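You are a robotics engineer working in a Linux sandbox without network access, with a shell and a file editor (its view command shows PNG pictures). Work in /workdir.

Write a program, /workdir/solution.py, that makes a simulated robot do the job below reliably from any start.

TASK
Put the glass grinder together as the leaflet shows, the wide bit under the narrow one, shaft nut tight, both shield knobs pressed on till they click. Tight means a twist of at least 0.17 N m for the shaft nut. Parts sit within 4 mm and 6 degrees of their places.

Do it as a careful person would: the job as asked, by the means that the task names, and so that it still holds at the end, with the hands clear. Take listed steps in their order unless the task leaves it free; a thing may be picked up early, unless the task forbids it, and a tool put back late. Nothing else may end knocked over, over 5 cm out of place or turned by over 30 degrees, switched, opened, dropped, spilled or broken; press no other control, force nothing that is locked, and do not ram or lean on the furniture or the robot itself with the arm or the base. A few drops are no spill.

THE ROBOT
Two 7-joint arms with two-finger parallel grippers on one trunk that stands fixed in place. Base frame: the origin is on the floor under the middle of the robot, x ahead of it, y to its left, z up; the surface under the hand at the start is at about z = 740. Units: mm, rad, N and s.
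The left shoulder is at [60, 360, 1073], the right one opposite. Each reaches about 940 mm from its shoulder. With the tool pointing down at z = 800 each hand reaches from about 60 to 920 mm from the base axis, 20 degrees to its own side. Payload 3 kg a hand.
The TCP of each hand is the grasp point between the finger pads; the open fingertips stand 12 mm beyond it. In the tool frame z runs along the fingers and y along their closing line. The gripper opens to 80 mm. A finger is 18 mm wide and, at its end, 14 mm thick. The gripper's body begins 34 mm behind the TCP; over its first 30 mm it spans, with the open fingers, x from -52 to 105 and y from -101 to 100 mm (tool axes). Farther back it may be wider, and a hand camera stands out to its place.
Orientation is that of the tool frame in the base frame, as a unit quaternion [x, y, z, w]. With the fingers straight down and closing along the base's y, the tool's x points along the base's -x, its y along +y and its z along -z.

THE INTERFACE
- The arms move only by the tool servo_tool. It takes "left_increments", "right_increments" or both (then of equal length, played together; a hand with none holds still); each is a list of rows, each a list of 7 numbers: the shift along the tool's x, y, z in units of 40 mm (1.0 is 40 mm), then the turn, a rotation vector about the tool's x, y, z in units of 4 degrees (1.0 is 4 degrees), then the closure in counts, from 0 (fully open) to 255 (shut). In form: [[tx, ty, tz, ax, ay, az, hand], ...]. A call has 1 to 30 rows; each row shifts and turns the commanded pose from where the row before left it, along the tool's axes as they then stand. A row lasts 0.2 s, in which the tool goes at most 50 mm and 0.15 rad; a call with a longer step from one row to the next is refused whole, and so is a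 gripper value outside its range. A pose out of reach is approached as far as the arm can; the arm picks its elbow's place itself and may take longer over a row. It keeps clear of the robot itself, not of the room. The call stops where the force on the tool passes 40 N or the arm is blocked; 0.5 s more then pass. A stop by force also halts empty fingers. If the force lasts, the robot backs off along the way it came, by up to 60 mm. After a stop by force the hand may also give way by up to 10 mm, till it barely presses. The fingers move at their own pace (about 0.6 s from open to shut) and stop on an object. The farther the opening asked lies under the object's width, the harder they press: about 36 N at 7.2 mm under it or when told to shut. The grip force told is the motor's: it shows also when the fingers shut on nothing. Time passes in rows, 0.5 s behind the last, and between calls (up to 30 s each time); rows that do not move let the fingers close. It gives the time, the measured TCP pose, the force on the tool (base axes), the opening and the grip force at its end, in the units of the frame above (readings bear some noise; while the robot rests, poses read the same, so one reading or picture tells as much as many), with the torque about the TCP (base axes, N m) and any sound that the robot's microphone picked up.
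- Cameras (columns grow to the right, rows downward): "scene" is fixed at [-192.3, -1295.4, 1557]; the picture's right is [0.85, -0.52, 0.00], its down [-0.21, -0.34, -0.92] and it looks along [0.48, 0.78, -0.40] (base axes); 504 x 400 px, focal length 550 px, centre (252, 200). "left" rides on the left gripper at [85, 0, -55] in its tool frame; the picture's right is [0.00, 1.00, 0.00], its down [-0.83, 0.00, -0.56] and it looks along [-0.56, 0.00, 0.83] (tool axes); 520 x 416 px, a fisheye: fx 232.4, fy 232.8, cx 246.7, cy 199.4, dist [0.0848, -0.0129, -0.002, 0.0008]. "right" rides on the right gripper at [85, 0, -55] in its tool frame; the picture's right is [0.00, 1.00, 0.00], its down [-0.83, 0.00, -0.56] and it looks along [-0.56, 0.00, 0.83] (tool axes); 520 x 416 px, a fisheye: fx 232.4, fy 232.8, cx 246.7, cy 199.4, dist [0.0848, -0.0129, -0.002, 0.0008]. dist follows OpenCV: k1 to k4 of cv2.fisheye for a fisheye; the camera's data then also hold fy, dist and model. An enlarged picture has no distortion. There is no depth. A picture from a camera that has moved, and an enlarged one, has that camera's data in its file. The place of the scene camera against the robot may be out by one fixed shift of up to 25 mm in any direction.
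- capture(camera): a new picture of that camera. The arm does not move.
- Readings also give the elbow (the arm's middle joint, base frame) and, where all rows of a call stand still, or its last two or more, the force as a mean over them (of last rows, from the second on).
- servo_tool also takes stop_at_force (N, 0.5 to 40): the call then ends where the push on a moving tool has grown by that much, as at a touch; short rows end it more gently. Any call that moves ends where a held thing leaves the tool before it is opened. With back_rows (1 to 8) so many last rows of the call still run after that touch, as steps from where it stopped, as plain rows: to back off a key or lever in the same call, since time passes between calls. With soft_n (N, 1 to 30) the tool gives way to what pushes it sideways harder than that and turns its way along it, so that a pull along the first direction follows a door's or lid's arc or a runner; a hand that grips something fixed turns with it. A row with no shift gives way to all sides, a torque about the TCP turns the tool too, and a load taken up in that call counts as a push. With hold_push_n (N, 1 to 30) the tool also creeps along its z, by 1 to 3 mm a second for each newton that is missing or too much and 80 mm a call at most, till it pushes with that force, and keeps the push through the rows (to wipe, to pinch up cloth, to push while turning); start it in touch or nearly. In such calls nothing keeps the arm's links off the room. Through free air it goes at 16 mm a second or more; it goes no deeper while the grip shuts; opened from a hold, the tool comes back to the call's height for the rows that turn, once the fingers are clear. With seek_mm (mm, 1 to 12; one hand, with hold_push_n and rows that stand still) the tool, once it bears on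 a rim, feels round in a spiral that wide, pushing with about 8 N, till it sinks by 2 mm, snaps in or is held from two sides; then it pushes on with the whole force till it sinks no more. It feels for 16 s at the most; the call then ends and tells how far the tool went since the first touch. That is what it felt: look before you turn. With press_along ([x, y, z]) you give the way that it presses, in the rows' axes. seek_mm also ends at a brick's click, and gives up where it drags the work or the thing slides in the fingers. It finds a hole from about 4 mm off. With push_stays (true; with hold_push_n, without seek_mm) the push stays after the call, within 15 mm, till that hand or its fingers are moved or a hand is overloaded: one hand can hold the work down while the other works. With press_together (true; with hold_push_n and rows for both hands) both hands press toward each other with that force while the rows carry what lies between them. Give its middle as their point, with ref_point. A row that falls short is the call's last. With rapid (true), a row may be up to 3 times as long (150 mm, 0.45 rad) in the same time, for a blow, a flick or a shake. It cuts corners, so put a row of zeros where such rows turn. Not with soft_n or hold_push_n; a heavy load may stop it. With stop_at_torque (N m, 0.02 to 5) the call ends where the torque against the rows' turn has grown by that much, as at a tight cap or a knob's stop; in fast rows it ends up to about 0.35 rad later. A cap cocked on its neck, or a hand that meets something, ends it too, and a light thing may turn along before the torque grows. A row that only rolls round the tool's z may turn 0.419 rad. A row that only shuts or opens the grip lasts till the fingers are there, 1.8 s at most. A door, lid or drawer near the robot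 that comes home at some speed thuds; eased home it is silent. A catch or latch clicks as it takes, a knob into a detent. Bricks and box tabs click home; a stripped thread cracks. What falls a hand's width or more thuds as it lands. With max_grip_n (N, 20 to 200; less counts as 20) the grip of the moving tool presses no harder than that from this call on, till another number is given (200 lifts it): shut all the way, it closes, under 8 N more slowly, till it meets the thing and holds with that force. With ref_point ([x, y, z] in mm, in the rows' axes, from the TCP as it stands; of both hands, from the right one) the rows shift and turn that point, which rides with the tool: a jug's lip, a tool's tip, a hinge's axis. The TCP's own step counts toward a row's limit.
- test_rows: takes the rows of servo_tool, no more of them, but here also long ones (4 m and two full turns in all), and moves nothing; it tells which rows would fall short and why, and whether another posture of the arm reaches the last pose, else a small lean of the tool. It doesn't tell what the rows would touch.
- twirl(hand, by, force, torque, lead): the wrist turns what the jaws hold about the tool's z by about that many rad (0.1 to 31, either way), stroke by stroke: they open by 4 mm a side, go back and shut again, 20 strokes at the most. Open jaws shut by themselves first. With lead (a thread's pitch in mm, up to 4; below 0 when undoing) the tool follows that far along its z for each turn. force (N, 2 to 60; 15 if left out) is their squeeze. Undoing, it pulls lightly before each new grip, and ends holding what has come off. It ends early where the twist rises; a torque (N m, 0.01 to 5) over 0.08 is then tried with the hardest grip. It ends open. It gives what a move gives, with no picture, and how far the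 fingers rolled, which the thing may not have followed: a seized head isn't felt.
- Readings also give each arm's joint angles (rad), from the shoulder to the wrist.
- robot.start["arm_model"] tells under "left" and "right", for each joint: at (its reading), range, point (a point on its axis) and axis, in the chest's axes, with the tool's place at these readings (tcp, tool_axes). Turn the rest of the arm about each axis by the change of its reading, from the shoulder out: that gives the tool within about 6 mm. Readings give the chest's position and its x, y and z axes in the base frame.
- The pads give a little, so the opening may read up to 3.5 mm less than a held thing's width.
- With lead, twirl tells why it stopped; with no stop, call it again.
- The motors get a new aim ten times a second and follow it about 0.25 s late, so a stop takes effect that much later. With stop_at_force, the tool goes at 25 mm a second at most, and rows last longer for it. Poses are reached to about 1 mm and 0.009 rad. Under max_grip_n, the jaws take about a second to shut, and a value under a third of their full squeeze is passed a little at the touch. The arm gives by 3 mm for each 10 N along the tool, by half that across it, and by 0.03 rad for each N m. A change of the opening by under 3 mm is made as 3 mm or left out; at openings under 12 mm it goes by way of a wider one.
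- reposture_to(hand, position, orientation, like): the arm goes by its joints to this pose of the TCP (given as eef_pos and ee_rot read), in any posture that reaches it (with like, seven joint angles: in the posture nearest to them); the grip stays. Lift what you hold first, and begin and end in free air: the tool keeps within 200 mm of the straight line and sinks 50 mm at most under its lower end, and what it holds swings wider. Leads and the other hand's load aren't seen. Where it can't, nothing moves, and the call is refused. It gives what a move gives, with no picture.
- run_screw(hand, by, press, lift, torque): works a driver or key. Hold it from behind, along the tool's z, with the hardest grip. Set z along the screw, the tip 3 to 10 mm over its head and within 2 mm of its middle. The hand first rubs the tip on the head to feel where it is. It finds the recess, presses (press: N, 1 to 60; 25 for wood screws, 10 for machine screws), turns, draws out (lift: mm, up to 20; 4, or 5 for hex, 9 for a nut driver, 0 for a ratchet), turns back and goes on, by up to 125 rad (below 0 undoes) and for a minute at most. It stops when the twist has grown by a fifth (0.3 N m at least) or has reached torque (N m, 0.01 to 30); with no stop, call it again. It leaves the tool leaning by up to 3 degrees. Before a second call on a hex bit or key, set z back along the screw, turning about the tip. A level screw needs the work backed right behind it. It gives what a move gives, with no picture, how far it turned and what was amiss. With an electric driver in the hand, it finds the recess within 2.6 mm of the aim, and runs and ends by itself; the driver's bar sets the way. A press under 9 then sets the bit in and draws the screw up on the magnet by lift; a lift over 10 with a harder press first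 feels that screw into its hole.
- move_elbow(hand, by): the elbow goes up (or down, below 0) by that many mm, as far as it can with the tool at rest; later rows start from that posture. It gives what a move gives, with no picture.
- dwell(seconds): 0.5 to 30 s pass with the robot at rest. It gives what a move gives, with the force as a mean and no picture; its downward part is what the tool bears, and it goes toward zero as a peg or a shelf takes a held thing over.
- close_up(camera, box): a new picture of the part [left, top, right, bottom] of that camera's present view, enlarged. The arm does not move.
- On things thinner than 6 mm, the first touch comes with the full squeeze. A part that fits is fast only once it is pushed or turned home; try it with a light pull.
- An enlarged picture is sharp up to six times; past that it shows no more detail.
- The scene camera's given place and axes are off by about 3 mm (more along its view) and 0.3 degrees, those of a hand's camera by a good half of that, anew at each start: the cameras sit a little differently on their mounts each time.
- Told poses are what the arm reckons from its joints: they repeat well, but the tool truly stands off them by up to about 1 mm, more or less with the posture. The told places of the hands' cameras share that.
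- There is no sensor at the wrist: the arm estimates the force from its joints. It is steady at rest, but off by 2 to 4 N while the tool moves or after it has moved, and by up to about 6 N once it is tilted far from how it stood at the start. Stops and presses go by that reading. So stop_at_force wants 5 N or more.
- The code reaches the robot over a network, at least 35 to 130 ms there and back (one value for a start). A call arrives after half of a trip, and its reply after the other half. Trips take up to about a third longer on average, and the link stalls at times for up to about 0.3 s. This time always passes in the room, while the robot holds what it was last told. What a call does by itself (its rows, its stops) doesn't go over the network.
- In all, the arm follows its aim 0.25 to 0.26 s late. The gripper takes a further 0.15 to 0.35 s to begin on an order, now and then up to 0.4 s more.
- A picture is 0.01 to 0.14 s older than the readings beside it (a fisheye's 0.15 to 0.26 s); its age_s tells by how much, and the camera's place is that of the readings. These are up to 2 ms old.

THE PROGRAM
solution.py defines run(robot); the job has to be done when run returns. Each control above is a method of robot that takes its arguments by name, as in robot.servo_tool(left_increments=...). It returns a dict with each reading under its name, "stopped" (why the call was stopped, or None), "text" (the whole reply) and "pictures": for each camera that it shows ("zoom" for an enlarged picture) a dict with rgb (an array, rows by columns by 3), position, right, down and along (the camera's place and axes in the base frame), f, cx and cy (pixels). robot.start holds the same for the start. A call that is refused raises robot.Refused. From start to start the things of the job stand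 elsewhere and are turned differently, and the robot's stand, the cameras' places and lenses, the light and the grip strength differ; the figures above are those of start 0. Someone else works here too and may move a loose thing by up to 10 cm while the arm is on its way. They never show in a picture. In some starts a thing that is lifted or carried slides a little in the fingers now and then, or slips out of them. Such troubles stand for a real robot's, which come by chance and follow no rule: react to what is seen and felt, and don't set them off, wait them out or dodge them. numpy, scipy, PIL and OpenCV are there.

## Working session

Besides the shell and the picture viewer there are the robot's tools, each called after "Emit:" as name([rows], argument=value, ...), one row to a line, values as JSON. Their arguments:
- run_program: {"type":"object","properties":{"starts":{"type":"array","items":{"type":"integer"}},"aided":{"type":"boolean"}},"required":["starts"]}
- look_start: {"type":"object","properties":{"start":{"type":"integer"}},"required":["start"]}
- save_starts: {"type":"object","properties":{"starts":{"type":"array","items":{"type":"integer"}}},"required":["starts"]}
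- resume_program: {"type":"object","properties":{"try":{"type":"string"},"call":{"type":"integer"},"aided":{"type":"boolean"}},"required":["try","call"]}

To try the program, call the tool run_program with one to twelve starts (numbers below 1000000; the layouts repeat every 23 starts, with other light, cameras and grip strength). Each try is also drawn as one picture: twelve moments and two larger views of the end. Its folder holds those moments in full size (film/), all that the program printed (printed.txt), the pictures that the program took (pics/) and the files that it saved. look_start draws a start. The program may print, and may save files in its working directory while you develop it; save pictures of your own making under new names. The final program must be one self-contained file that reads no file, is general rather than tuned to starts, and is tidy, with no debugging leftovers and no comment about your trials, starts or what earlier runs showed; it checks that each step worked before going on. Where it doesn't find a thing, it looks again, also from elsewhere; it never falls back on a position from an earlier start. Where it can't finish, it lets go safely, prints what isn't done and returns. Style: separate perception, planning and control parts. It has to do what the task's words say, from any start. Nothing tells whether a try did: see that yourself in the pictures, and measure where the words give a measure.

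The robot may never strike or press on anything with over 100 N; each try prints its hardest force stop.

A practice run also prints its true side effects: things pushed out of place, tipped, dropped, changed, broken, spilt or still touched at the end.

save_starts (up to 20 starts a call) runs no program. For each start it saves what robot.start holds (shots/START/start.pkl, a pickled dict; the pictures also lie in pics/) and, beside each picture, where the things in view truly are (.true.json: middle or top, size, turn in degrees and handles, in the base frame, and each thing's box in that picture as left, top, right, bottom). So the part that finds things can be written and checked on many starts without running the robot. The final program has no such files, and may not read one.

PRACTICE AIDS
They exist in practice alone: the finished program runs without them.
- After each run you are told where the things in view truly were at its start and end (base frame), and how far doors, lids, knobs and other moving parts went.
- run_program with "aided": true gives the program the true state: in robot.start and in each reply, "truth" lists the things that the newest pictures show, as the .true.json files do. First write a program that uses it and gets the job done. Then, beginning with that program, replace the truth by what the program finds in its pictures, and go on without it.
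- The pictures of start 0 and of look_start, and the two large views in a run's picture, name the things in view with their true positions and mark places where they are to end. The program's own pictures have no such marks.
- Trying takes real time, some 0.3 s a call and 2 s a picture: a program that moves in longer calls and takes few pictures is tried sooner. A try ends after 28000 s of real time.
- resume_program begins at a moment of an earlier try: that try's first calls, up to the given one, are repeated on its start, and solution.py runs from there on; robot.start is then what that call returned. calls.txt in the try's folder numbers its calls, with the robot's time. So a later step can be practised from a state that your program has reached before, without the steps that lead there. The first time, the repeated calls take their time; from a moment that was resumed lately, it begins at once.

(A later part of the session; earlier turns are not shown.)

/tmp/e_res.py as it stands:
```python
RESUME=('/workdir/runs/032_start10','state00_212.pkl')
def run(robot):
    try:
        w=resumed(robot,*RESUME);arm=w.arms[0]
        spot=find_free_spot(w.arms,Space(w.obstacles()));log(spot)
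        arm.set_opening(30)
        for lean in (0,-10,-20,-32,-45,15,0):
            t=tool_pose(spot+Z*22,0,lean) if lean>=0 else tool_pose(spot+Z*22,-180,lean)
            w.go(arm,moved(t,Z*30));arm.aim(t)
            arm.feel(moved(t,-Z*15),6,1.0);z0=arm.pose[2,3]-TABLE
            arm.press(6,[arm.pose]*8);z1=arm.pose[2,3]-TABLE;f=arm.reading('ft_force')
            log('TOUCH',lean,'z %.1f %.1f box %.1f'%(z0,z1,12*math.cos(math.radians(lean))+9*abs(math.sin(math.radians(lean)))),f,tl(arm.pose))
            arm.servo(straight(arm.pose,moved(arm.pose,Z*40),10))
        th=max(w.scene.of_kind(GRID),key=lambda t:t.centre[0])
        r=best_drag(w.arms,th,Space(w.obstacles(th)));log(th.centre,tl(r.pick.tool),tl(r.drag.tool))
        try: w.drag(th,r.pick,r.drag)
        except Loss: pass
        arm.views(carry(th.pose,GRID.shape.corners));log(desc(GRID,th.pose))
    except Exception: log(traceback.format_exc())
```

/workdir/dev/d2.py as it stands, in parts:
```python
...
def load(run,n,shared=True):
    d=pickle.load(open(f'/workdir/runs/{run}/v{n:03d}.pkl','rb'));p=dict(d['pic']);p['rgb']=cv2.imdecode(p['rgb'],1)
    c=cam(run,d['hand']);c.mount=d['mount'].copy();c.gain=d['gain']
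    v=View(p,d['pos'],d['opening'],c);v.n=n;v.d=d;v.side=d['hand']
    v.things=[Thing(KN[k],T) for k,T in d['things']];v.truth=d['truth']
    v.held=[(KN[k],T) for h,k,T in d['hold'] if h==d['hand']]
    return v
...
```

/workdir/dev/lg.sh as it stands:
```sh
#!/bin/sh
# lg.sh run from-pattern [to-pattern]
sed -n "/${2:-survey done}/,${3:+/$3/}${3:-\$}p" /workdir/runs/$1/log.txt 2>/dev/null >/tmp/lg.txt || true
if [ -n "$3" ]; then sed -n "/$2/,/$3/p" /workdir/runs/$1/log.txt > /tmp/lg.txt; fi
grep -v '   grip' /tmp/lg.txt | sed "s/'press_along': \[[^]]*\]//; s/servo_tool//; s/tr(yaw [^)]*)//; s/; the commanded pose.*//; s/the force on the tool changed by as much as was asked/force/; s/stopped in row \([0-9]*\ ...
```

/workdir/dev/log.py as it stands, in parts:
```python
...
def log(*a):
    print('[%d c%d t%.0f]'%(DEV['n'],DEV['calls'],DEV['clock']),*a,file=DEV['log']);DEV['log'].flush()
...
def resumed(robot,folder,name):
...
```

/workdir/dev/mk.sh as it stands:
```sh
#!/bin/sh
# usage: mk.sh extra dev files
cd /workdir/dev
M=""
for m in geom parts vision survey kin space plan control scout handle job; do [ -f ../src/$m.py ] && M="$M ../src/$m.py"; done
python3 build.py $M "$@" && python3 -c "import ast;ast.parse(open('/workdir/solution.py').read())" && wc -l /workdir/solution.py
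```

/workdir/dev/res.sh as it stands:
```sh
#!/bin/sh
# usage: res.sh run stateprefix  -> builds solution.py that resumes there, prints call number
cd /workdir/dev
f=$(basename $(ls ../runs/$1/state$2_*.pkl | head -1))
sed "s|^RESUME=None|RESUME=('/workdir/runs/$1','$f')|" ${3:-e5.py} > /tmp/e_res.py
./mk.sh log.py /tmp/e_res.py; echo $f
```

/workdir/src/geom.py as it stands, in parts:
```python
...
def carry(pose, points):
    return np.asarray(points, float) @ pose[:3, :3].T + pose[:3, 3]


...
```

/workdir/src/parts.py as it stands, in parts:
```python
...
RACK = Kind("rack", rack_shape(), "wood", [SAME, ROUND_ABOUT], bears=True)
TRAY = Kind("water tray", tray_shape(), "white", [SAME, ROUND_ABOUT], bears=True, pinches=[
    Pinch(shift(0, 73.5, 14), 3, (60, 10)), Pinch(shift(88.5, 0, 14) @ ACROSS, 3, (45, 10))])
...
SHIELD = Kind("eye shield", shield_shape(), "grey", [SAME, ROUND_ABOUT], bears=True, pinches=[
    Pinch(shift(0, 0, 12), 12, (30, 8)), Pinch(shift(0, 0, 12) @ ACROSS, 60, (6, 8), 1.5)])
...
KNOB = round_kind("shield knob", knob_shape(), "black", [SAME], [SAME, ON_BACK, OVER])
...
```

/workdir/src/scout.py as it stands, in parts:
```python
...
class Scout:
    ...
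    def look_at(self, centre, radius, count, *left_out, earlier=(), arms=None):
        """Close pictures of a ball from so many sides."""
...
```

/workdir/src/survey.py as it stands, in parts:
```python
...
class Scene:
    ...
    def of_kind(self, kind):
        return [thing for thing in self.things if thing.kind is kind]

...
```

```bash
cd /workdir/dev; W=200 ./lg.sh 034_start0 'state10' 'state13' | grep -v 'NO PATH\|finds no way' | tail -n +4| cut -c1-190 | head -75; echo; W=200 ./lg.sh 034_start0 'state13' 'state14' | head -12;  W=200 ./lg.sh 034_start4 'state13' 'state14' | head -8; grep -h '^.*load \|housing grinder\|\] housing' ../runs/034_start{0,4,7}/log.txt | cut -c1-150
```

```text
[326 c1431 t2465] held wide guard d(tool) [-0.2 0.1 0. -0.1 -0. 0.1] err [-0.6 0.3 0.2] s 0.98 [324, 325]
[326 c1431 t2465] route wide guard [854. -190. 841.] ('1.3', 'right', '[811. -192. 868.] yaw -177 lean 30', 'direct [623. 276. 880.] yaw 179 lean 30')
[327 c1435 t2474] assembly d [0.2 0.4 0.1 0.2 0.2 -0.3] err [-0.3 0.2 0.1] s 0.52 [326]
[329 c1437 t2474] held wide guard d(tool) [-0.1 0. -0.2 -0. -0.1 0. ] err [-0.1 0.2 0.2] s 0.99 [327, 328]
[331 c1442 t2478] held wide guard d(tool) [-0.1 -0. -0.1 -0. 0. -0. ] err [-1. 0.1 0.1] s 0.99 [329, 330]
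[331 c1442 t2478] assembly d [-0. 0.2 -0. 0.2 -0.1 0. ] err [-0.3 0.4 0. ] s 0.46 [326, 329, 330]
[331 c1446 t2485] lowered, left -0.8
[332 c1450 t2489] SEATED [0.3 -0.1 0.5] s 0.21 TRUE off [-0. -2. -0.] tilt 4 [331]
[334 c1460 t2510] SEATED [1.3 -0.8 3.3] s 0.74 TRUE off [-0. -2. -0.] tilt 4 [332, 333]
[334 c1460 t2510] ===== narrow guard state11_1460.pkl cpu 128 real 1679
[334 c1460 t2510] route narrow guard [854. -147. 795.] ('0.6', 'right', '[841. -148. 822.] yaw 3 lean 15', 'direct [563. 225. 880.] yaw 88 lean 15') 0.9s
[334 c1460 t2510] route narrow guard [851. -102. 795.] ('0.7', 'right', '[830. -103. 822.] yaw 3 lean 15', 'direct [562. 217. 880.] yaw 88 lean 15') 0.5s
[335 c1466 t2522] refit narrow guard [853.5 -145.6 794.9] yaw 6.7 tilt 1.2 err [0.5 -1.6 0.9] d [-0.5 1.6 -0. 0.7 0.1 3.8] s 0.28 [334]
[335 c1466 t2522] MISHAP the narrow guard is not where it was
[335 c1467 t2525] route narrow guard [851. -102. 795.] ('0.7', 'right', '[830. -103. 816.] yaw 3 lean 15', 'direct [562. 217. 874.] yaw 88 lean 15') 0.4s
[336 c1472 t2530] refit narrow guard [851.5 -100.4 794.9] yaw 6.9 tilt 1.3 err [1.5 -1.4 0.9] d [0.6 1.7 0. 0.9 0.1 3.6] s 0.19 [335]
[336 c1472 t2530] MISHAP the narrow guard is not where it was
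[342 c1494 t2569] examine narrow guard [842.3 403.2 783.2] yaw 120.9 tilt 0.8 err [-7.7 502.2 -10.8] score 0.06 0.3s
[345 c1505 t2591] examine narrow guard [887. -144.2 779.2] yaw -116.2 tilt 92.0 err [34. -0.2 -14.8] score 0.27 1.8s
[347 c1512 t2605] examine narrow guard [916.6 -175.3 784.4] yaw 87.9 tilt 1.3 err [63.6 -31.3 -9.6] score 0.09 0.4s
[347 c1512 t2605] NOT FOUND narrow guard
[367 c1580 t2704] examine narrow guard [661.4 270.1 854.6] yaw 174.2 tilt 0.6 err [-188.6 369.1 60.6] score 0.00 0.7s
[369 c1589 t2720] examine narrow guard [868.5 -118.1 795. ] yaw 113.7 tilt 1.4 err [18.5 -19.1 1. ] score 0.19 0.3s
[371 c1596 t2729] examine narrow guard [884.8 -29. 741.6] yaw 72.8 tilt 90.2 err [34.8 70. -52.4] score 0.12 0.3s
[371 c1596 t2729] NOT FOUND narrow guard
[389 c1660 t2833] examine narrow guard [853.6 -143.7 794.8] yaw 3.4 tilt 2.8 err [0.6 0.3 0.8] score 0.89 0.4s
[389 c1660 t2833] route narrow guard [854. -144. 795.] ('0.8', 'right', '[833. -143. 834.] yaw 4 lean 15', 'direct [562. 217. 892.] yaw 88 lean 15') 0.3s
[390 c1665 t2840] refit narrow guard [853.5 -144. 794.3] yaw 3.1 tilt 3.2 err [0.5 0. 0.3] d [-0. -0.3 -0.5 -0.4 -0. -0.3] s 0.96 [389]
[391 c1679 t2856] held narrow guard d(tool) [-0.7 0. -0. -0.1 -0.6 0. ] err [0.9 0.5 -0.7] s 0.87 [390]
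[391 c1679 t2856] route narrow guard [854. -145. 841.] ('0.2', 'right', '[832. -144. 880.] yaw 4 lean 16', 'direct [562. 217. 892.] yaw 89 lean 15')
[392 c1684 t2867] assembly d [1. -0.4 -0.2 0. -0.1 -0. ] err [0.6 0.5 -0.2] s 0.60 [391]
[393 c1685 t2867] held narrow guard d(tool) [0.2 -0.1 -0. 0.1 -0.1 0. ] err [0.2 0.5 -0.6] s 0.91 [392]
[394 c1689 t2871] held narrow guard d(tool) [0.1 -0. -0. -0. -0.2 -0. ] err [-0.4 1. -0.3] s 0.93 [393]
[394 c1689 t2871] assembly d [-0.5 -0.8 0.1 -0.8 0.1 -0. ] err [0.1 -0.3 -0.1] s 0.37 [391, 393]
[394 c1697 t2880] right f7.0 [563.0, 218.3, 906.0] F [-1.5, 0.2, 0.6] w 2.4 35.9 stop 2: force
[394 c1697 t2880] lowered, left 14.5
[394 c1698 t2888] right {push: 12.0, , 'seek_mm': 3} [566.1, 218.1, 890.8] F [-1.8, 0.2, 0.3] w 2.4 35.7 went: [3.0, 0.0, -15.2]|stop 2: sank
[395 c1702 t2892] SEATED [1. -0.1 1.6] s 0.11 TRUE off [5. 1. 0.] tilt 0 [394]
[397 c1710 t2909] SEATED [0.4 7.2 1.4] s 0.27 TRUE off [5. 1. 0.] tilt 0 [395, 396]
[399 c1717 t2926] MISHAP the narrow guard is not in its seat
[406 c1741 t2964] examine narrow guard [569.5 237.8 853.6] yaw 89.1 tilt 0.8 err [1.5 -1.2 0.6] score 0.85 0.5s
[406 c1741 t2964] route narrow guard [570. 238. 854.] ('0.2', 'left', '[569. 238. 875.] yaw -91 lean 1', 'direct [563. 238. 873.] yaw -92 lean 1') 0.4s
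[407 c1746 t2970] refit narrow guard [568.6 238.9 853.5] yaw 89.3 tilt 0.6 err [0.6 -0.1 0.5] d [-0.9 1.1 -0.1 -0. 0.6 0.2] s 0.96 [406]
[408 c1760 t2986] held narrow guard d(tool) [-0.5 -0. 0.3 -0.1 -0.2 -0.3] err [1. 0.2 1. ] s 0.92 [407]
[408 c1760 t2986] route narrow guard [568. 239. 900.] ('0.0', 'left', '[568. 240. 922.] yaw -91 lean 1', 'direct [563. 239. 873.] yaw -92 lean 0')
[409 c1763 t2988] assembly d [1.2 0.3 0.4 0.8 0.4 0.4] err [1.3 -0.9 0.4] s 0.39 [408]
[410 c1764 t2988] held narrow guard d(tool) [-0.2 0.1 0.2 -0.1 0. -0. ] err [0.2 -0. 1.2] s 0.91 [409]
[411 c1768 t2993] held narrow guard d(tool) [-0. 0.1 0.2 -0.1 0.1 -0. ] err [0.4 0.1 0.8] s 0.96 [410]
[411 c1768 t2993] assembly d [0. 0.6 0.4 0.6 -0.3 0.3] err [1.3 -0.3 0.8] s 0.33 [408, 410]
[411 c1771 t2997] left f7.0 [564.2, 235.4, 889.7] F [-1.4, 1.0, 0.7] w 3.1 36.0 stop 2: force
[411 c1771 t2997] lowered, left 13.2
[411 c1772 t3002] left {push: 12.0, , 'seek_mm': 3} [567.9, 237.8, 875.1] F [-0.7, -0.1, 0.9] w 3.1 36.3 went: [3.0, 1.9, -14.6]|stop 2: sank
[412 c1776 t3007] SEATED [0.4 -0.2 0.2] s 0.55 TRUE off [2. 0. -0.] tilt 3 [411]
[412 c1776 t3007] ===== narrow guard state12_1776.pkl cpu 143 real 2046
[432 c1847 t3118] examine narrow guard [875.8 -141.7 750.3] yaw 3.1 tilt 90.1 err [25.8 -42.7 -43.7] score 0.20 0.4s
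[434 c1855 t3132] examine narrow guard [885.8 -29.3 740.4] yaw 72.9 tilt 90.2 err [35.8 69.7 -53.6] score 0.13 0.3s
[434 c1855 t3132] NOT FOUND narrow guard
[452 c1917 t3236] examine narrow guard [899.4 -59.8 768.2] yaw -47.7 tilt 90.1 err [49.4 39.2 -25.8] score 0.21 0.3s
[454 c1924 t3249] examine narrow guard [875.9 -141.8 749.9] yaw 3.1 tilt 90.1 err [25.9 -42.8 -44.1] score 0.24 0.4s
[456 c1934 t3267] examine narrow guard [916.9 -178.2 782.4] yaw 90.2 tilt 0.1 err [66.9 -79.2 -11.6] score 0.07 0.3s
[456 c1934 t3267] NOT FOUND narrow guard
[456 c1934 t3267] MISHAP the narrow guard is nowhere to be seen
[476 c2005 t3382] examine narrow guard [874.5 -139.3 752. ] yaw 2.6 tilt 89.5 err [24.5 -40.3 -42. ] score 0.23 0.4s
[478 c2012 t3392] examine narrow guard [889. -41.6 767.7] yaw -6.1 tilt 90.0 err [39. 57.4 -26.3] score 0.21 0.3s
[478 c2012 t3392] NOT FOUND narrow guard
[497 c2076 t3498] examine narrow guard [717.2 269.4 854.1] yaw -1.2 tilt 1.1 err [152.2 32.4 2.1] score 0.52 1.7s
[499 c2084 t3517] examine narrow guard [899.1 -59.5 767.8] yaw -44.3 tilt 90.1 err [49.1 39.5 -26.2] score 0.22 0.3s
[501 c2093 t3536] examine narrow guard [853. -100. 792.3] yaw 2.2 tilt 1.6 err [3. -1. -1.7] score 0.64 0.4s
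[501 c2093 t3536] route narrow guard [853. -100. 792.] ('2.0', 'right', '[832. -100. 808.] yaw 2 lean 15', 'handover') 0.6s
[502 c2099 t3549] refit narrow guard [851.8 -100.6 792.3] yaw 1.0 tilt 2.3 err [1.8 -1.6 -1.7] d [-1.2 -0.6 -0.1 -0.8 -0.1 -1.2] s 0.33 [501]
[503 c2113 t3565] held narrow guard d(tool) [-1.1 0. -0.5 -0.1 -1.3 0. ] err [2.5 0.2 -2.3] s 0.97 [502]
[503 c2113 t3565] route narrow guard [853. -101. 840.] ('1.5', 'right', '[831. -101. 854.] yaw 1 lean 15', 'handover')
[504 c2118 t3575] held narrow guard d(tool) [-0. 0. -0.1 0. -0.2 0. ] err [0.5 1.9 -2. ] s 0.99 [503]
[505 c2123 t3585] refit narrow guard [603.3 0.4 1051. ] yaw 41.2 tilt 98.9 err [1.3 1.4 -1. ] d [0.8 -0.5 0. 0. 0.1 0.2] s 0.89 [504]
[506 c2132 t3597] held narrow guard d(tool) [-0.8 -0. 0.4 -0.1 -0.8 -0.3] err [0.1 0.7 -0.6] s 0.91 [505]

[512 c2159 t3646] ===== shield post state13_2159.pkl cpu 156 real 2518
[512 c2159 t3646] route shield post [673. -129. 818.] ('0.7', 'right', '[673. -129. 852.] yaw 29 lean 1', 'direct [558. 185. 908.] yaw 58 lean 0') 0.3s
[512 c2159 t3646] route shield post [672. -184. 818.] ('0.6', 'right', '[672. -184. 852.] yaw 29 lean 0', 'direct [558. 185. 908.] yaw 58 lean 0') 0.4s
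[513 c2165 t3660] refit shield post [671.9 -184.4 817.5] yaw -1.2 tilt 0.1 err [-0.1 -0.4 -0.5] d [-0.3 -0.4 -0.6 -0.2 -0.1 0.1] s 0.24 [512]
[513 c2165 t3660] MISHAP the shield post is not where it was
[513 c2166 t3662] route shield post [673. -129. 818.] ('0.6', 'right', '[673. -129. 852.] yaw 29 lean 1', 'direct [558. 185. 908.] yaw 58 lean 0')
[514 c2171 t3667] refit shield post [673.3 -129.5 817.5] yaw -1.3 tilt 0.3 err [0.3 -0.5 -0.5] d [-0.2 -0.7 -0.5 -0.4 -0.2 0. ] s 0.23 [513]
[514 c2171 t3667] MISHAP the shield post is not where it was
[523 c2201 t3712] examine shield post [969.4 -43.2 748.3] yaw 89.5 tilt 91.4 err [296.4 85.8 -69.7] score 0.25 1.5s
[526 c2210 t3723] examine shield post [969.7 -42.8 747.9] yaw 89.4 tilt 91.4 err [296.7 86.2 -70.1] score 0.23 1.4s
[528 c2218 t3739] examine shield post [693. 149.1 846.1] yaw 90.0 tilt 88.1 err [20. 278.1 28.1] score 0.22 0.4s
[528 c2218 t3739] NOT FOUND shield post
[227 c1144 t2015] ===== shield post state13_1144.pkl cpu 117 real 1523
[227 c1144 t2015] route shield post [686. -127. 818.] ('0.8', 'left', '[686. -127. 852.] yaw -43 lean 15', 'direct [705. 302. 908.] yaw -19 lean 14') 0.2s
[227 c1144 t2015] route shield post [688. -183. 818.] ('1.3', 'left', '[687. -182. 851.] yaw -43 lean 15', 'direct [705. 302. 908.] yaw -19 lean 14') 0.2s
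[228 c1151 t2032] refit shield post [685.7 -127.8 817.8] yaw 1.7 tilt 0.1 err [-0.3 0.2 -0.2] d [-0.7 -0.5 0.1 -0. 0.1 0. ] s 0.28 [227]
[228 c1151 t2032] MISHAP the shield post is not where it was
[228 c1152 t2034] route shield post [688. -183. 818.] ('1.1', 'left', '[687. -182. 851.] yaw -43 lean 15', 'direct [705. 302. 908.] yaw -4 lean 15')
[229 c1157 t2039] refit shield post [687.2 -182.6 817.7] yaw 1.8 tilt 0.1 err [0.2 0.4 -0.3] d [-0.8 -0.1 0.2 -0.3 0.2 0. ] s 0.26 [228]
[229 c1157 t2039] MISHAP the shield post is not where it was
[27 c91 t117] housing housing [666.8 188.8 814.7] yaw -0.9 tilt 0.1 err [ 1.8 -1.2 -0.3] tr(yaw -1.0 tilt 0)
[30 c101 t136] load shield post [ 673.5 -128.8  818.1] yaw -1.3 tilt 0.6 err [0.5 0.2 0.1] tr(yaw -91.0 tilt 0)
[30 c101 t136] load shield post [ 672.2 -184.   818. ] yaw -1.3 tilt 0.3 err [ 0.2 -0.   0. ] tr(yaw -91.0 tilt 0)
[33 c114 t159] load wide guard [ 856.1 -191.8  793.9] yaw 3.3 tilt 0.6 err [ 0.1 -0.8 -0.1] tr(yaw 3.0 tilt 2)
[33 c114 t159] load narrow guard [ 854.  -147.2  794.9] yaw 2.9 tilt 0.6 err [ 1.  -1.2  0.9] tr(yaw 3.0 tilt 2)
[33 c114 t159] load narrow guard [ 850.9 -102.1  794.9] yaw 3.3 tilt 0.4 err [ 0.9 -1.1  0.9] tr(yaw 3.0 tilt 2)
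[27 c89 t115] housing housing [703.4 195.3 814.2] yaw -93.8 tilt 0.1 err [ 0.4 -0.7 -0.8] tr(yaw -94.0 tilt 0)
[30 c99 t131] load shield post [ 686.4 -127.4  817.7] yaw 1.7 tilt 0.0 err [ 0.4  0.6 -0.3] tr(yaw -89.0 tilt 0)
[30 c99 t131] load shield post [ 688.  -182.5  817.5] yaw 1.8 tilt 0.3 err [ 1.   0.5 -0.5] tr(yaw -89.0 tilt 0)
[33 c110 t153] load wide guard [ 840.8 -214.1  794.3] yaw 4.4 tilt 1.8 err [-0.2 -0.1  0.3] tr(yaw 4.0 tilt 2)
[33 c110 t153] load narrow guard [ 837.  -169.2  794.3] yaw 3.7 tilt 1.9 err [-1.  -0.2  0.3] tr(yaw 4.0 tilt 2)
[33 c110 t153] load narrow guard [ 833.8 -124.3  792.9] yaw 4.7 tilt 2.3 err [-1.2 -0.3 -1.1] tr(yaw 4.0 tilt 2)
[27 c89 t112] housing housing [697.1 211.8 815. ] yaw -178.6 tilt 0.3 err [ 0.1 -0.2 -0. ] tr(yaw -179.0 tilt 0)
[30 c99 t128] load shield post [ 652.4 -130.2  817.6] yaw 1.5 tilt 0.4 err [-0.6 -0.2 -0.4] tr(yaw -89.0 tilt 0)
[30 c99 t128] load shield post [ 653.8 -185.3  817.6] yaw 1.5 tilt 0.3 err [-0.2 -0.3 -0.4] tr(yaw -89.0 tilt 0)
[33 c111 t150] load wide guard [ 791.6 -207.8  793.4] yaw 3.9 tilt 0.1 err [-0.4 -0.8 -0.6] tr(yaw 4.0 tilt 2)
[33 c111 t150] load narrow guard [ 788.9 -162.3  793.1] yaw 4.2 tilt 0.3 err [ 0.9 -0.3 -0.9] tr(yaw 4.0 tilt 2)
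[33 c111 t150] load narrow guard [ 785.6 -117.1  792.8] yaw 3.8 tilt 0.1 err [ 0.6 -0.1 -1.2] tr(yaw 4.0 tilt 2)
```

```bash
cd /workdir/dev; python3 d2.py 034_start0 4 390 334 335 392 393 394 410 512 513 76 78 81 79; cp /tmp/m.png /tmp/m1.png
```

```text
(no output)
```

View /tmp/m1.png

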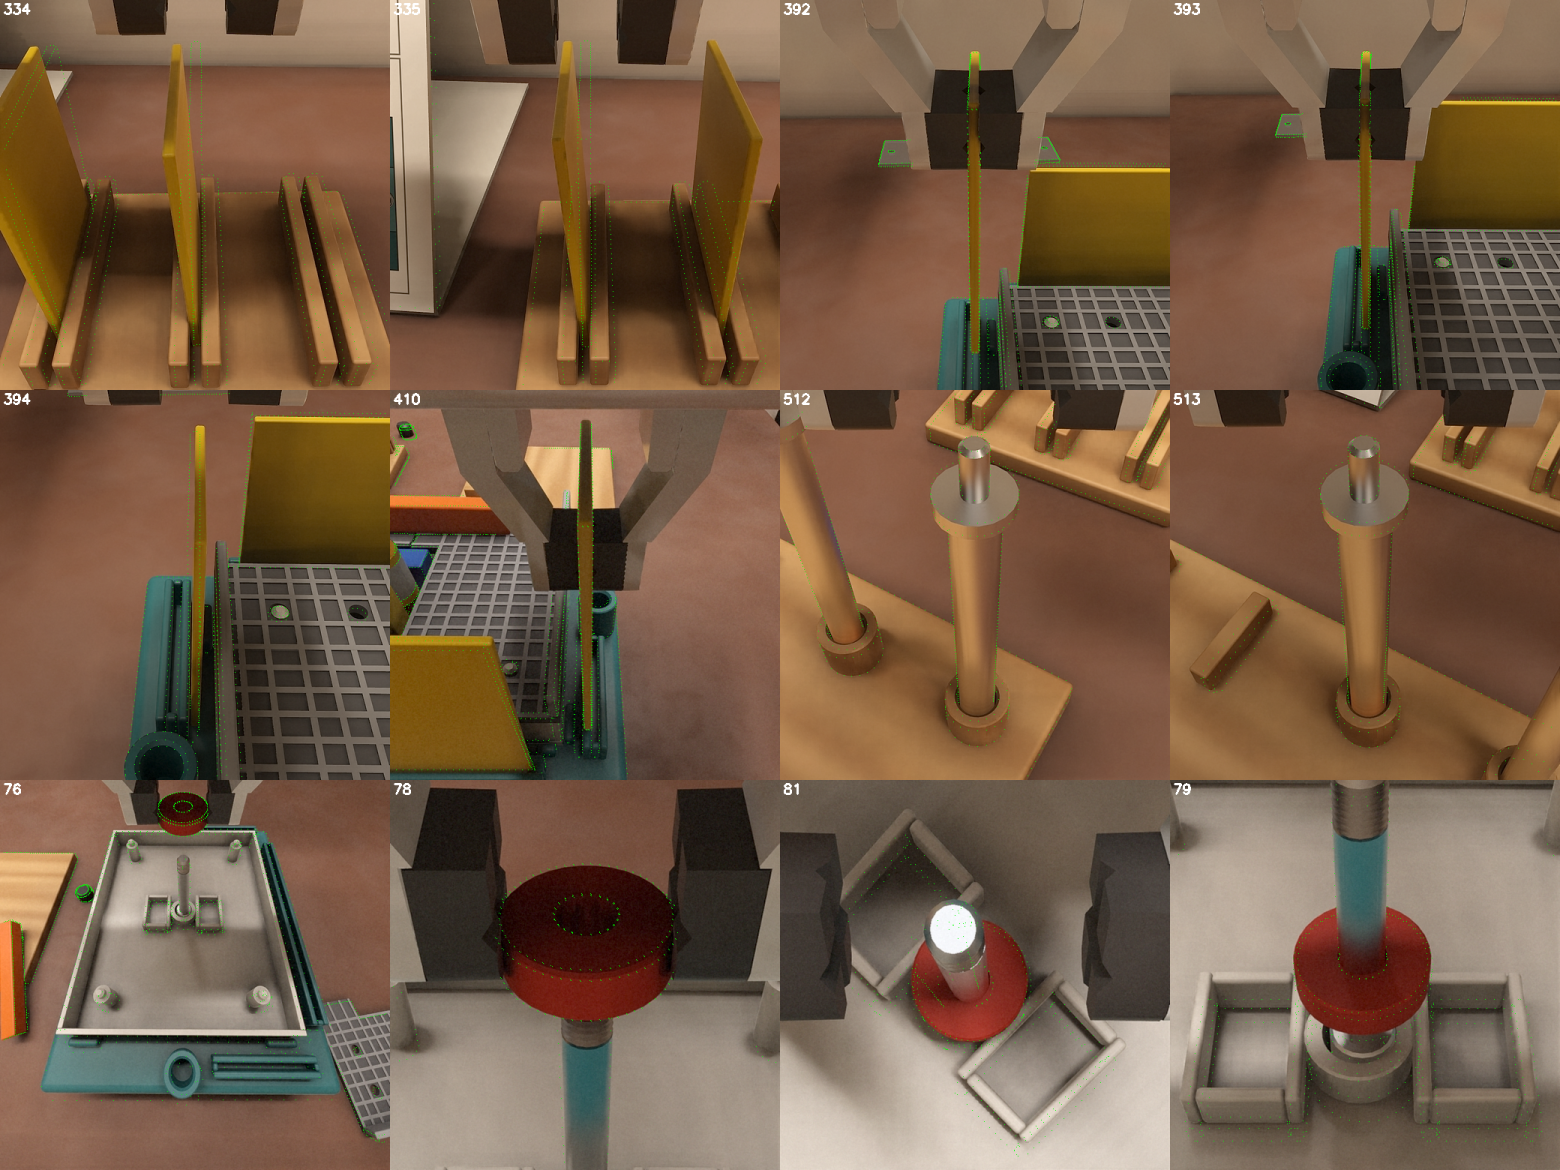

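```bash
cd /workdir/dev; python3 d2.py 034_start0 3 520 24 25 26 393 394 410; cp /tmp/m.png /tmp/m1.png; python3 - <<'E'
from d2 import *
v=load('034_start0',394)
for t in v.truth:
    if 'hous' in t['name'] or 'guard' in t['name']: print(t)
E
```

```text
{'name': 'grinder housing', 'centre': [664.0, 190.0, 815.0], 'size': [240.0, 190.0, 150.0], 'yaw': -1.0, 'tilt': 0, 'foot_top_z': [740.0, 890.0]}
{'name': 'wide splash guard', 'centre': [666.0, 273.0, 852.0], 'size': [160.0, 3.0, 85.0], 'yaw': -1.0, 'tilt': 4, 'foot_top_z': [810.0, 895.0]}
{'name': 'narrow splash guard', 'centre': [850.0, -99.0, 794.0], 'size': [56.0, 3.0, 85.0], 'yaw': 3.0, 'tilt': 3, 'foot_top_z': [752.0, 837.0]}
{'name': 'narrow splash guard', 'centre': [568.0, 239.0, 853.0], 'size': [56.0, 3.0, 85.0], 'yaw': 89.0, 'tilt': 0, 'foot_top_z': [810.0, 895.0]}
```

View /tmp/m1.png

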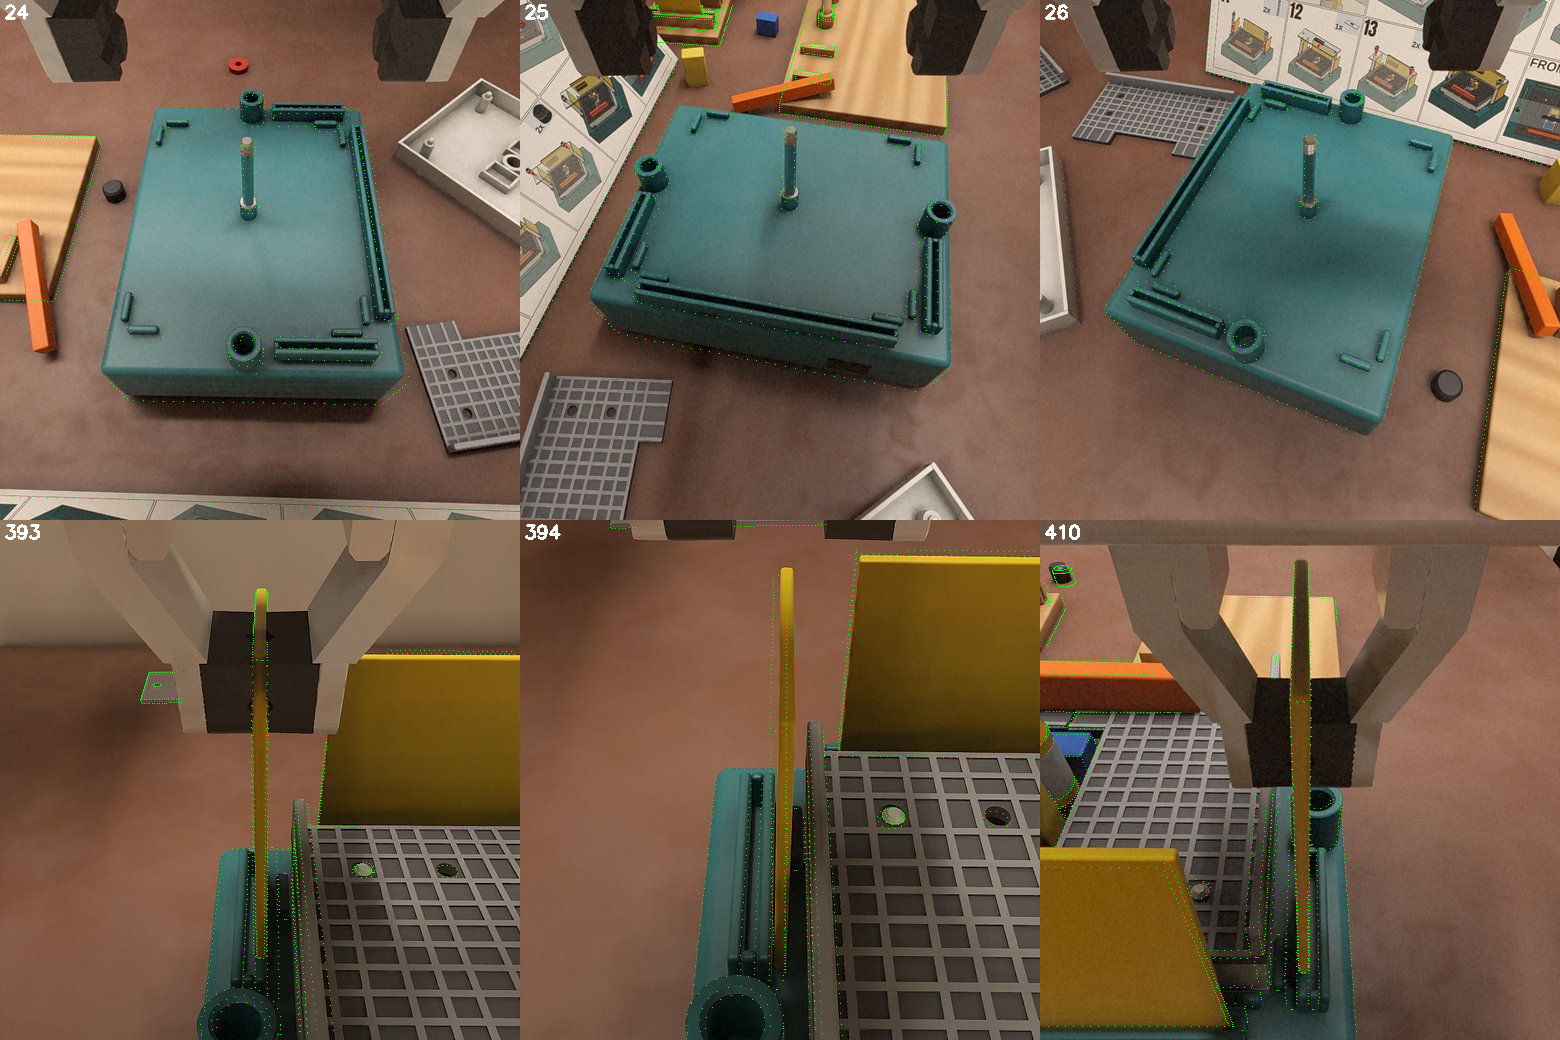

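```bash
cd /workdir/dev; cat > e9.py <<'E'
RESUME=None
def run(robot):
    w=resumed(robot,*RESUME)
    def shots(thing,at,r,n):
        try:
            vs=w.look_at(carry(thing.pose,at),r,n,thing);log('shots',thing.kind.name,at,[v.n for v in vs])
        except Mishap: pass
    H=w.housing
    for at,r,n in (((103,50,80),35,4),((-103,50,80),35,4),((60,90,80),30,3),((-60,90,80),30,3),((107,0,85),20,3),((-107,0,85),20,3),((0,0,140),15,3),((0,0,80),15,3),((85,-70,73),25,3),((-120,-90,20),35,2),((120,-90,20),35,2),((0,0,60),130,3)): shots(H,at,r,n)
    T=w.scene.of_kind(TRAY)[0]
    for at,r,n in (((0,0,10),40,4),((70,55,20),30,3),((-70,-55,20),30,3),((0,0,10),110,2)): shots(T,at,r,n)
    S=w.scene.of_kind(SHIELD)[0]
    for at,r,n in (((107,0,4),40,3),((-107,0,4),40,2),((0,0,10),40,3),((0,0,10),120,2)): shots(S,at,r,n)
    R=w.scene.of_kind(RACK)[0]
    for at,r,n in (((0,0,25),60,4),): shots(R,at,r,n)
    for K in w.scene.of_kind(KNOB): shots(K,(0,0,7),14,2)
E
./res.sh 034_start4 00 e9.py
```

```text
2624 /workdir/solution.py
state00_215.pkl
```

Emit:
resume_program(try="034_start4", call=215, aided=true)

```text
start 4: the program ran to its end; ended at 734 s after 241 calls; force stops 0; side effects: none; picture: runs/035_start4/film.png
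truly, at the start (base frame, mm): grinder housing middle [703.0, 196.0, 815.0], turned -94.0 degrees; water tray middle [537.0, 439.0, 755.0], turned 95.0 degrees; work grid middle [714.0, 426.0, 748.0], turned 15.0 degrees; work grid middle [887.0, 536.0, 748.0], turned 22.0 degrees; shaft seal middle [465.0, 71.0, 744.0], turned -35.0 degrees; wide grinding bit middle [765.0, -15.0, 752.0], turned -8.0 degrees; narrow grinding bit middle [665.0, -87.0, 764.0], turned -158.0 degrees; wick sponge middle [527.0, 115.0, 761.0], turned -41.0 degrees; filler block middle [471.0, -175.0, 752.0], turned 131.0 degrees; straight fence middle [682.0, -254.0, 752.0], turned 3.0 degrees; wide splash guard middle [841.0, -214.0, 794.0], turned 4.0 degrees; narrow splash guard middle [835.0, -124.0, 794.0], turned 4.0 degrees; shield post middle [686.0, -128.0, 818.0], turned -89.0 degrees; narrow splash guard middle [838.0, -169.0, 794.0], turned 4.0 degrees; shield post middle [687.0, -183.0, 818.0], turned -89.0 degrees; eye shield middle [558.0, 656.0, 750.0], turned -28.0 degrees
truly, at the end (base frame, mm): grinder housing middle [703.0, 196.0, 815.0], turned -94.0 degrees; water tray middle [537.0, 439.0, 755.0], turned 95.0 degrees; work grid middle [714.0, 426.0, 748.0], turned 15.0 degrees; work grid middle [887.0, 536.0, 748.0], turned 22.0 degrees; shaft seal middle [465.0, 71.0, 744.0], turned -35.0 degrees; wide grinding bit middle [765.0, -15.0, 752.0], turned -8.0 degrees; narrow grinding bit middle [665.0, -87.0, 764.0], turned -158.0 degrees; wick sponge middle [527.0, 115.0, 761.0], turned -41.0 degrees; filler block middle [471.0, -175.0, 752.0], turned 131.0 degrees; straight fence middle [682.0, -254.0, 752.0], turned 3.0 degrees; wide splash guard middle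 [841.0, -214.0, 794.0], turned 4.0 degrees; narrow splash guard middle [835.0, -124.0, 794.0], turned 4.0 degrees; shield post middle [686.0, -128.0, 818.0], turned -89.0 degrees; narrow splash guard middle [838.0, -169.0, 794.0], turned 4.0 degrees; shield post middle [687.0, -183.0, 818.0], turned -89.0 degrees; eye shield middle [558.0, 656.0, 750.0], turned -28.0 degrees
```

```bash
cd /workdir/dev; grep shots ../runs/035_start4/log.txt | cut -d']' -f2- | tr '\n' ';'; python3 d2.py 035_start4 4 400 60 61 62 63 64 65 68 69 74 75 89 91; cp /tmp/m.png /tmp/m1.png
```

```text
 shots housing (103, 50, 80) [62, 63, 64, 65]; shots housing (-103, 50, 80) [66, 67, 68, 69]; shots housing (60, 90, 80) [70, 71, 72]; shots housing (-60, 90, 80) [73, 74, 75]; shots housing (107, 0, 85) [76, 77, 78]; shots housing (-107, 0, 85) [79, 80, 81]; shots housing (0, 0, 140) [82, 83, 84]; shots housing (0, 0, 80) [85, 86, 87]; shots housing (85, -70, 73) [88, 89, 90]; shots housing (-120, -90, 20) [91, 92]; shots housing (120, -90, 20) [93, 94]; shots housing (0, 0, 60) [95, 96, 97]; shots water tray (0, 0, 10) [98, 99, 100, 101]; shots water tray (70, 55, 20) [102, 103, 104]; shots water tray (-70, -55, 20) [105, 106, 107]; shots water tray (0, 0, 10) [108, 109]; shots eye shield (107, 0, 4) [110, 111, 112]; shots eye shield (-107, 0, 4) [113, 114]; shots eye shield (0, 0, 10) [115, 116, 117]; shots eye shield (0, 0, 10) [118, 119]; shots rack (0, 0, 25) [120, 121, 122, 123]; shots shield knob (0, 0, 7) [124, 125]; shots shield knob (0, 0, 7) [126, 127];Traceback (most recent call last):
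  File "/workdir/dev/d2.py", line 36, in <module>
    show(sys.argv[1],[int(a) for a in sys.argv[4:]],int(sys.argv[2]),abs(int(sys.argv[3])),int(sys.argv[3])>0)
    ~~~~^^^^^^^^^^^^^^^^^^^^^^^^^^^^^^^^^^^^^^^^^^^^^^^^^^^^^^^^^^^^^^^^^^^^^^^^^^^^^^^^^^^^^^^^^^^^^^^^^^^^^^
  File "/workdir/dev/d2.py", line 22, in show
    v=load(run,n)
  File "/workdir/dev/d2.py", line 11, in load
    d=pickle.load(open(f'/workdir/runs/{run}/v{n:03d}.pkl','rb'));p=dict(d['pic']);p['rgb']=cv2.imdecode(p['rgb'],1)
                  ~~~~^^^^^^^^^^^^^^^^^^^^^^^^^^^^^^^^^^^^^^^^^^
FileNotFoundError: [Errno 2] No such file or directory: '/workdir/runs/035_start4/v060.pkl'
```

```bash
cd /workdir/dev; python3 d2.py 035_start4 4 400 62 63 64 66 70 73 76 82 85 88 91 93; cp /tmp/m.png /tmp/m1.png
```

```text
(no output)
```

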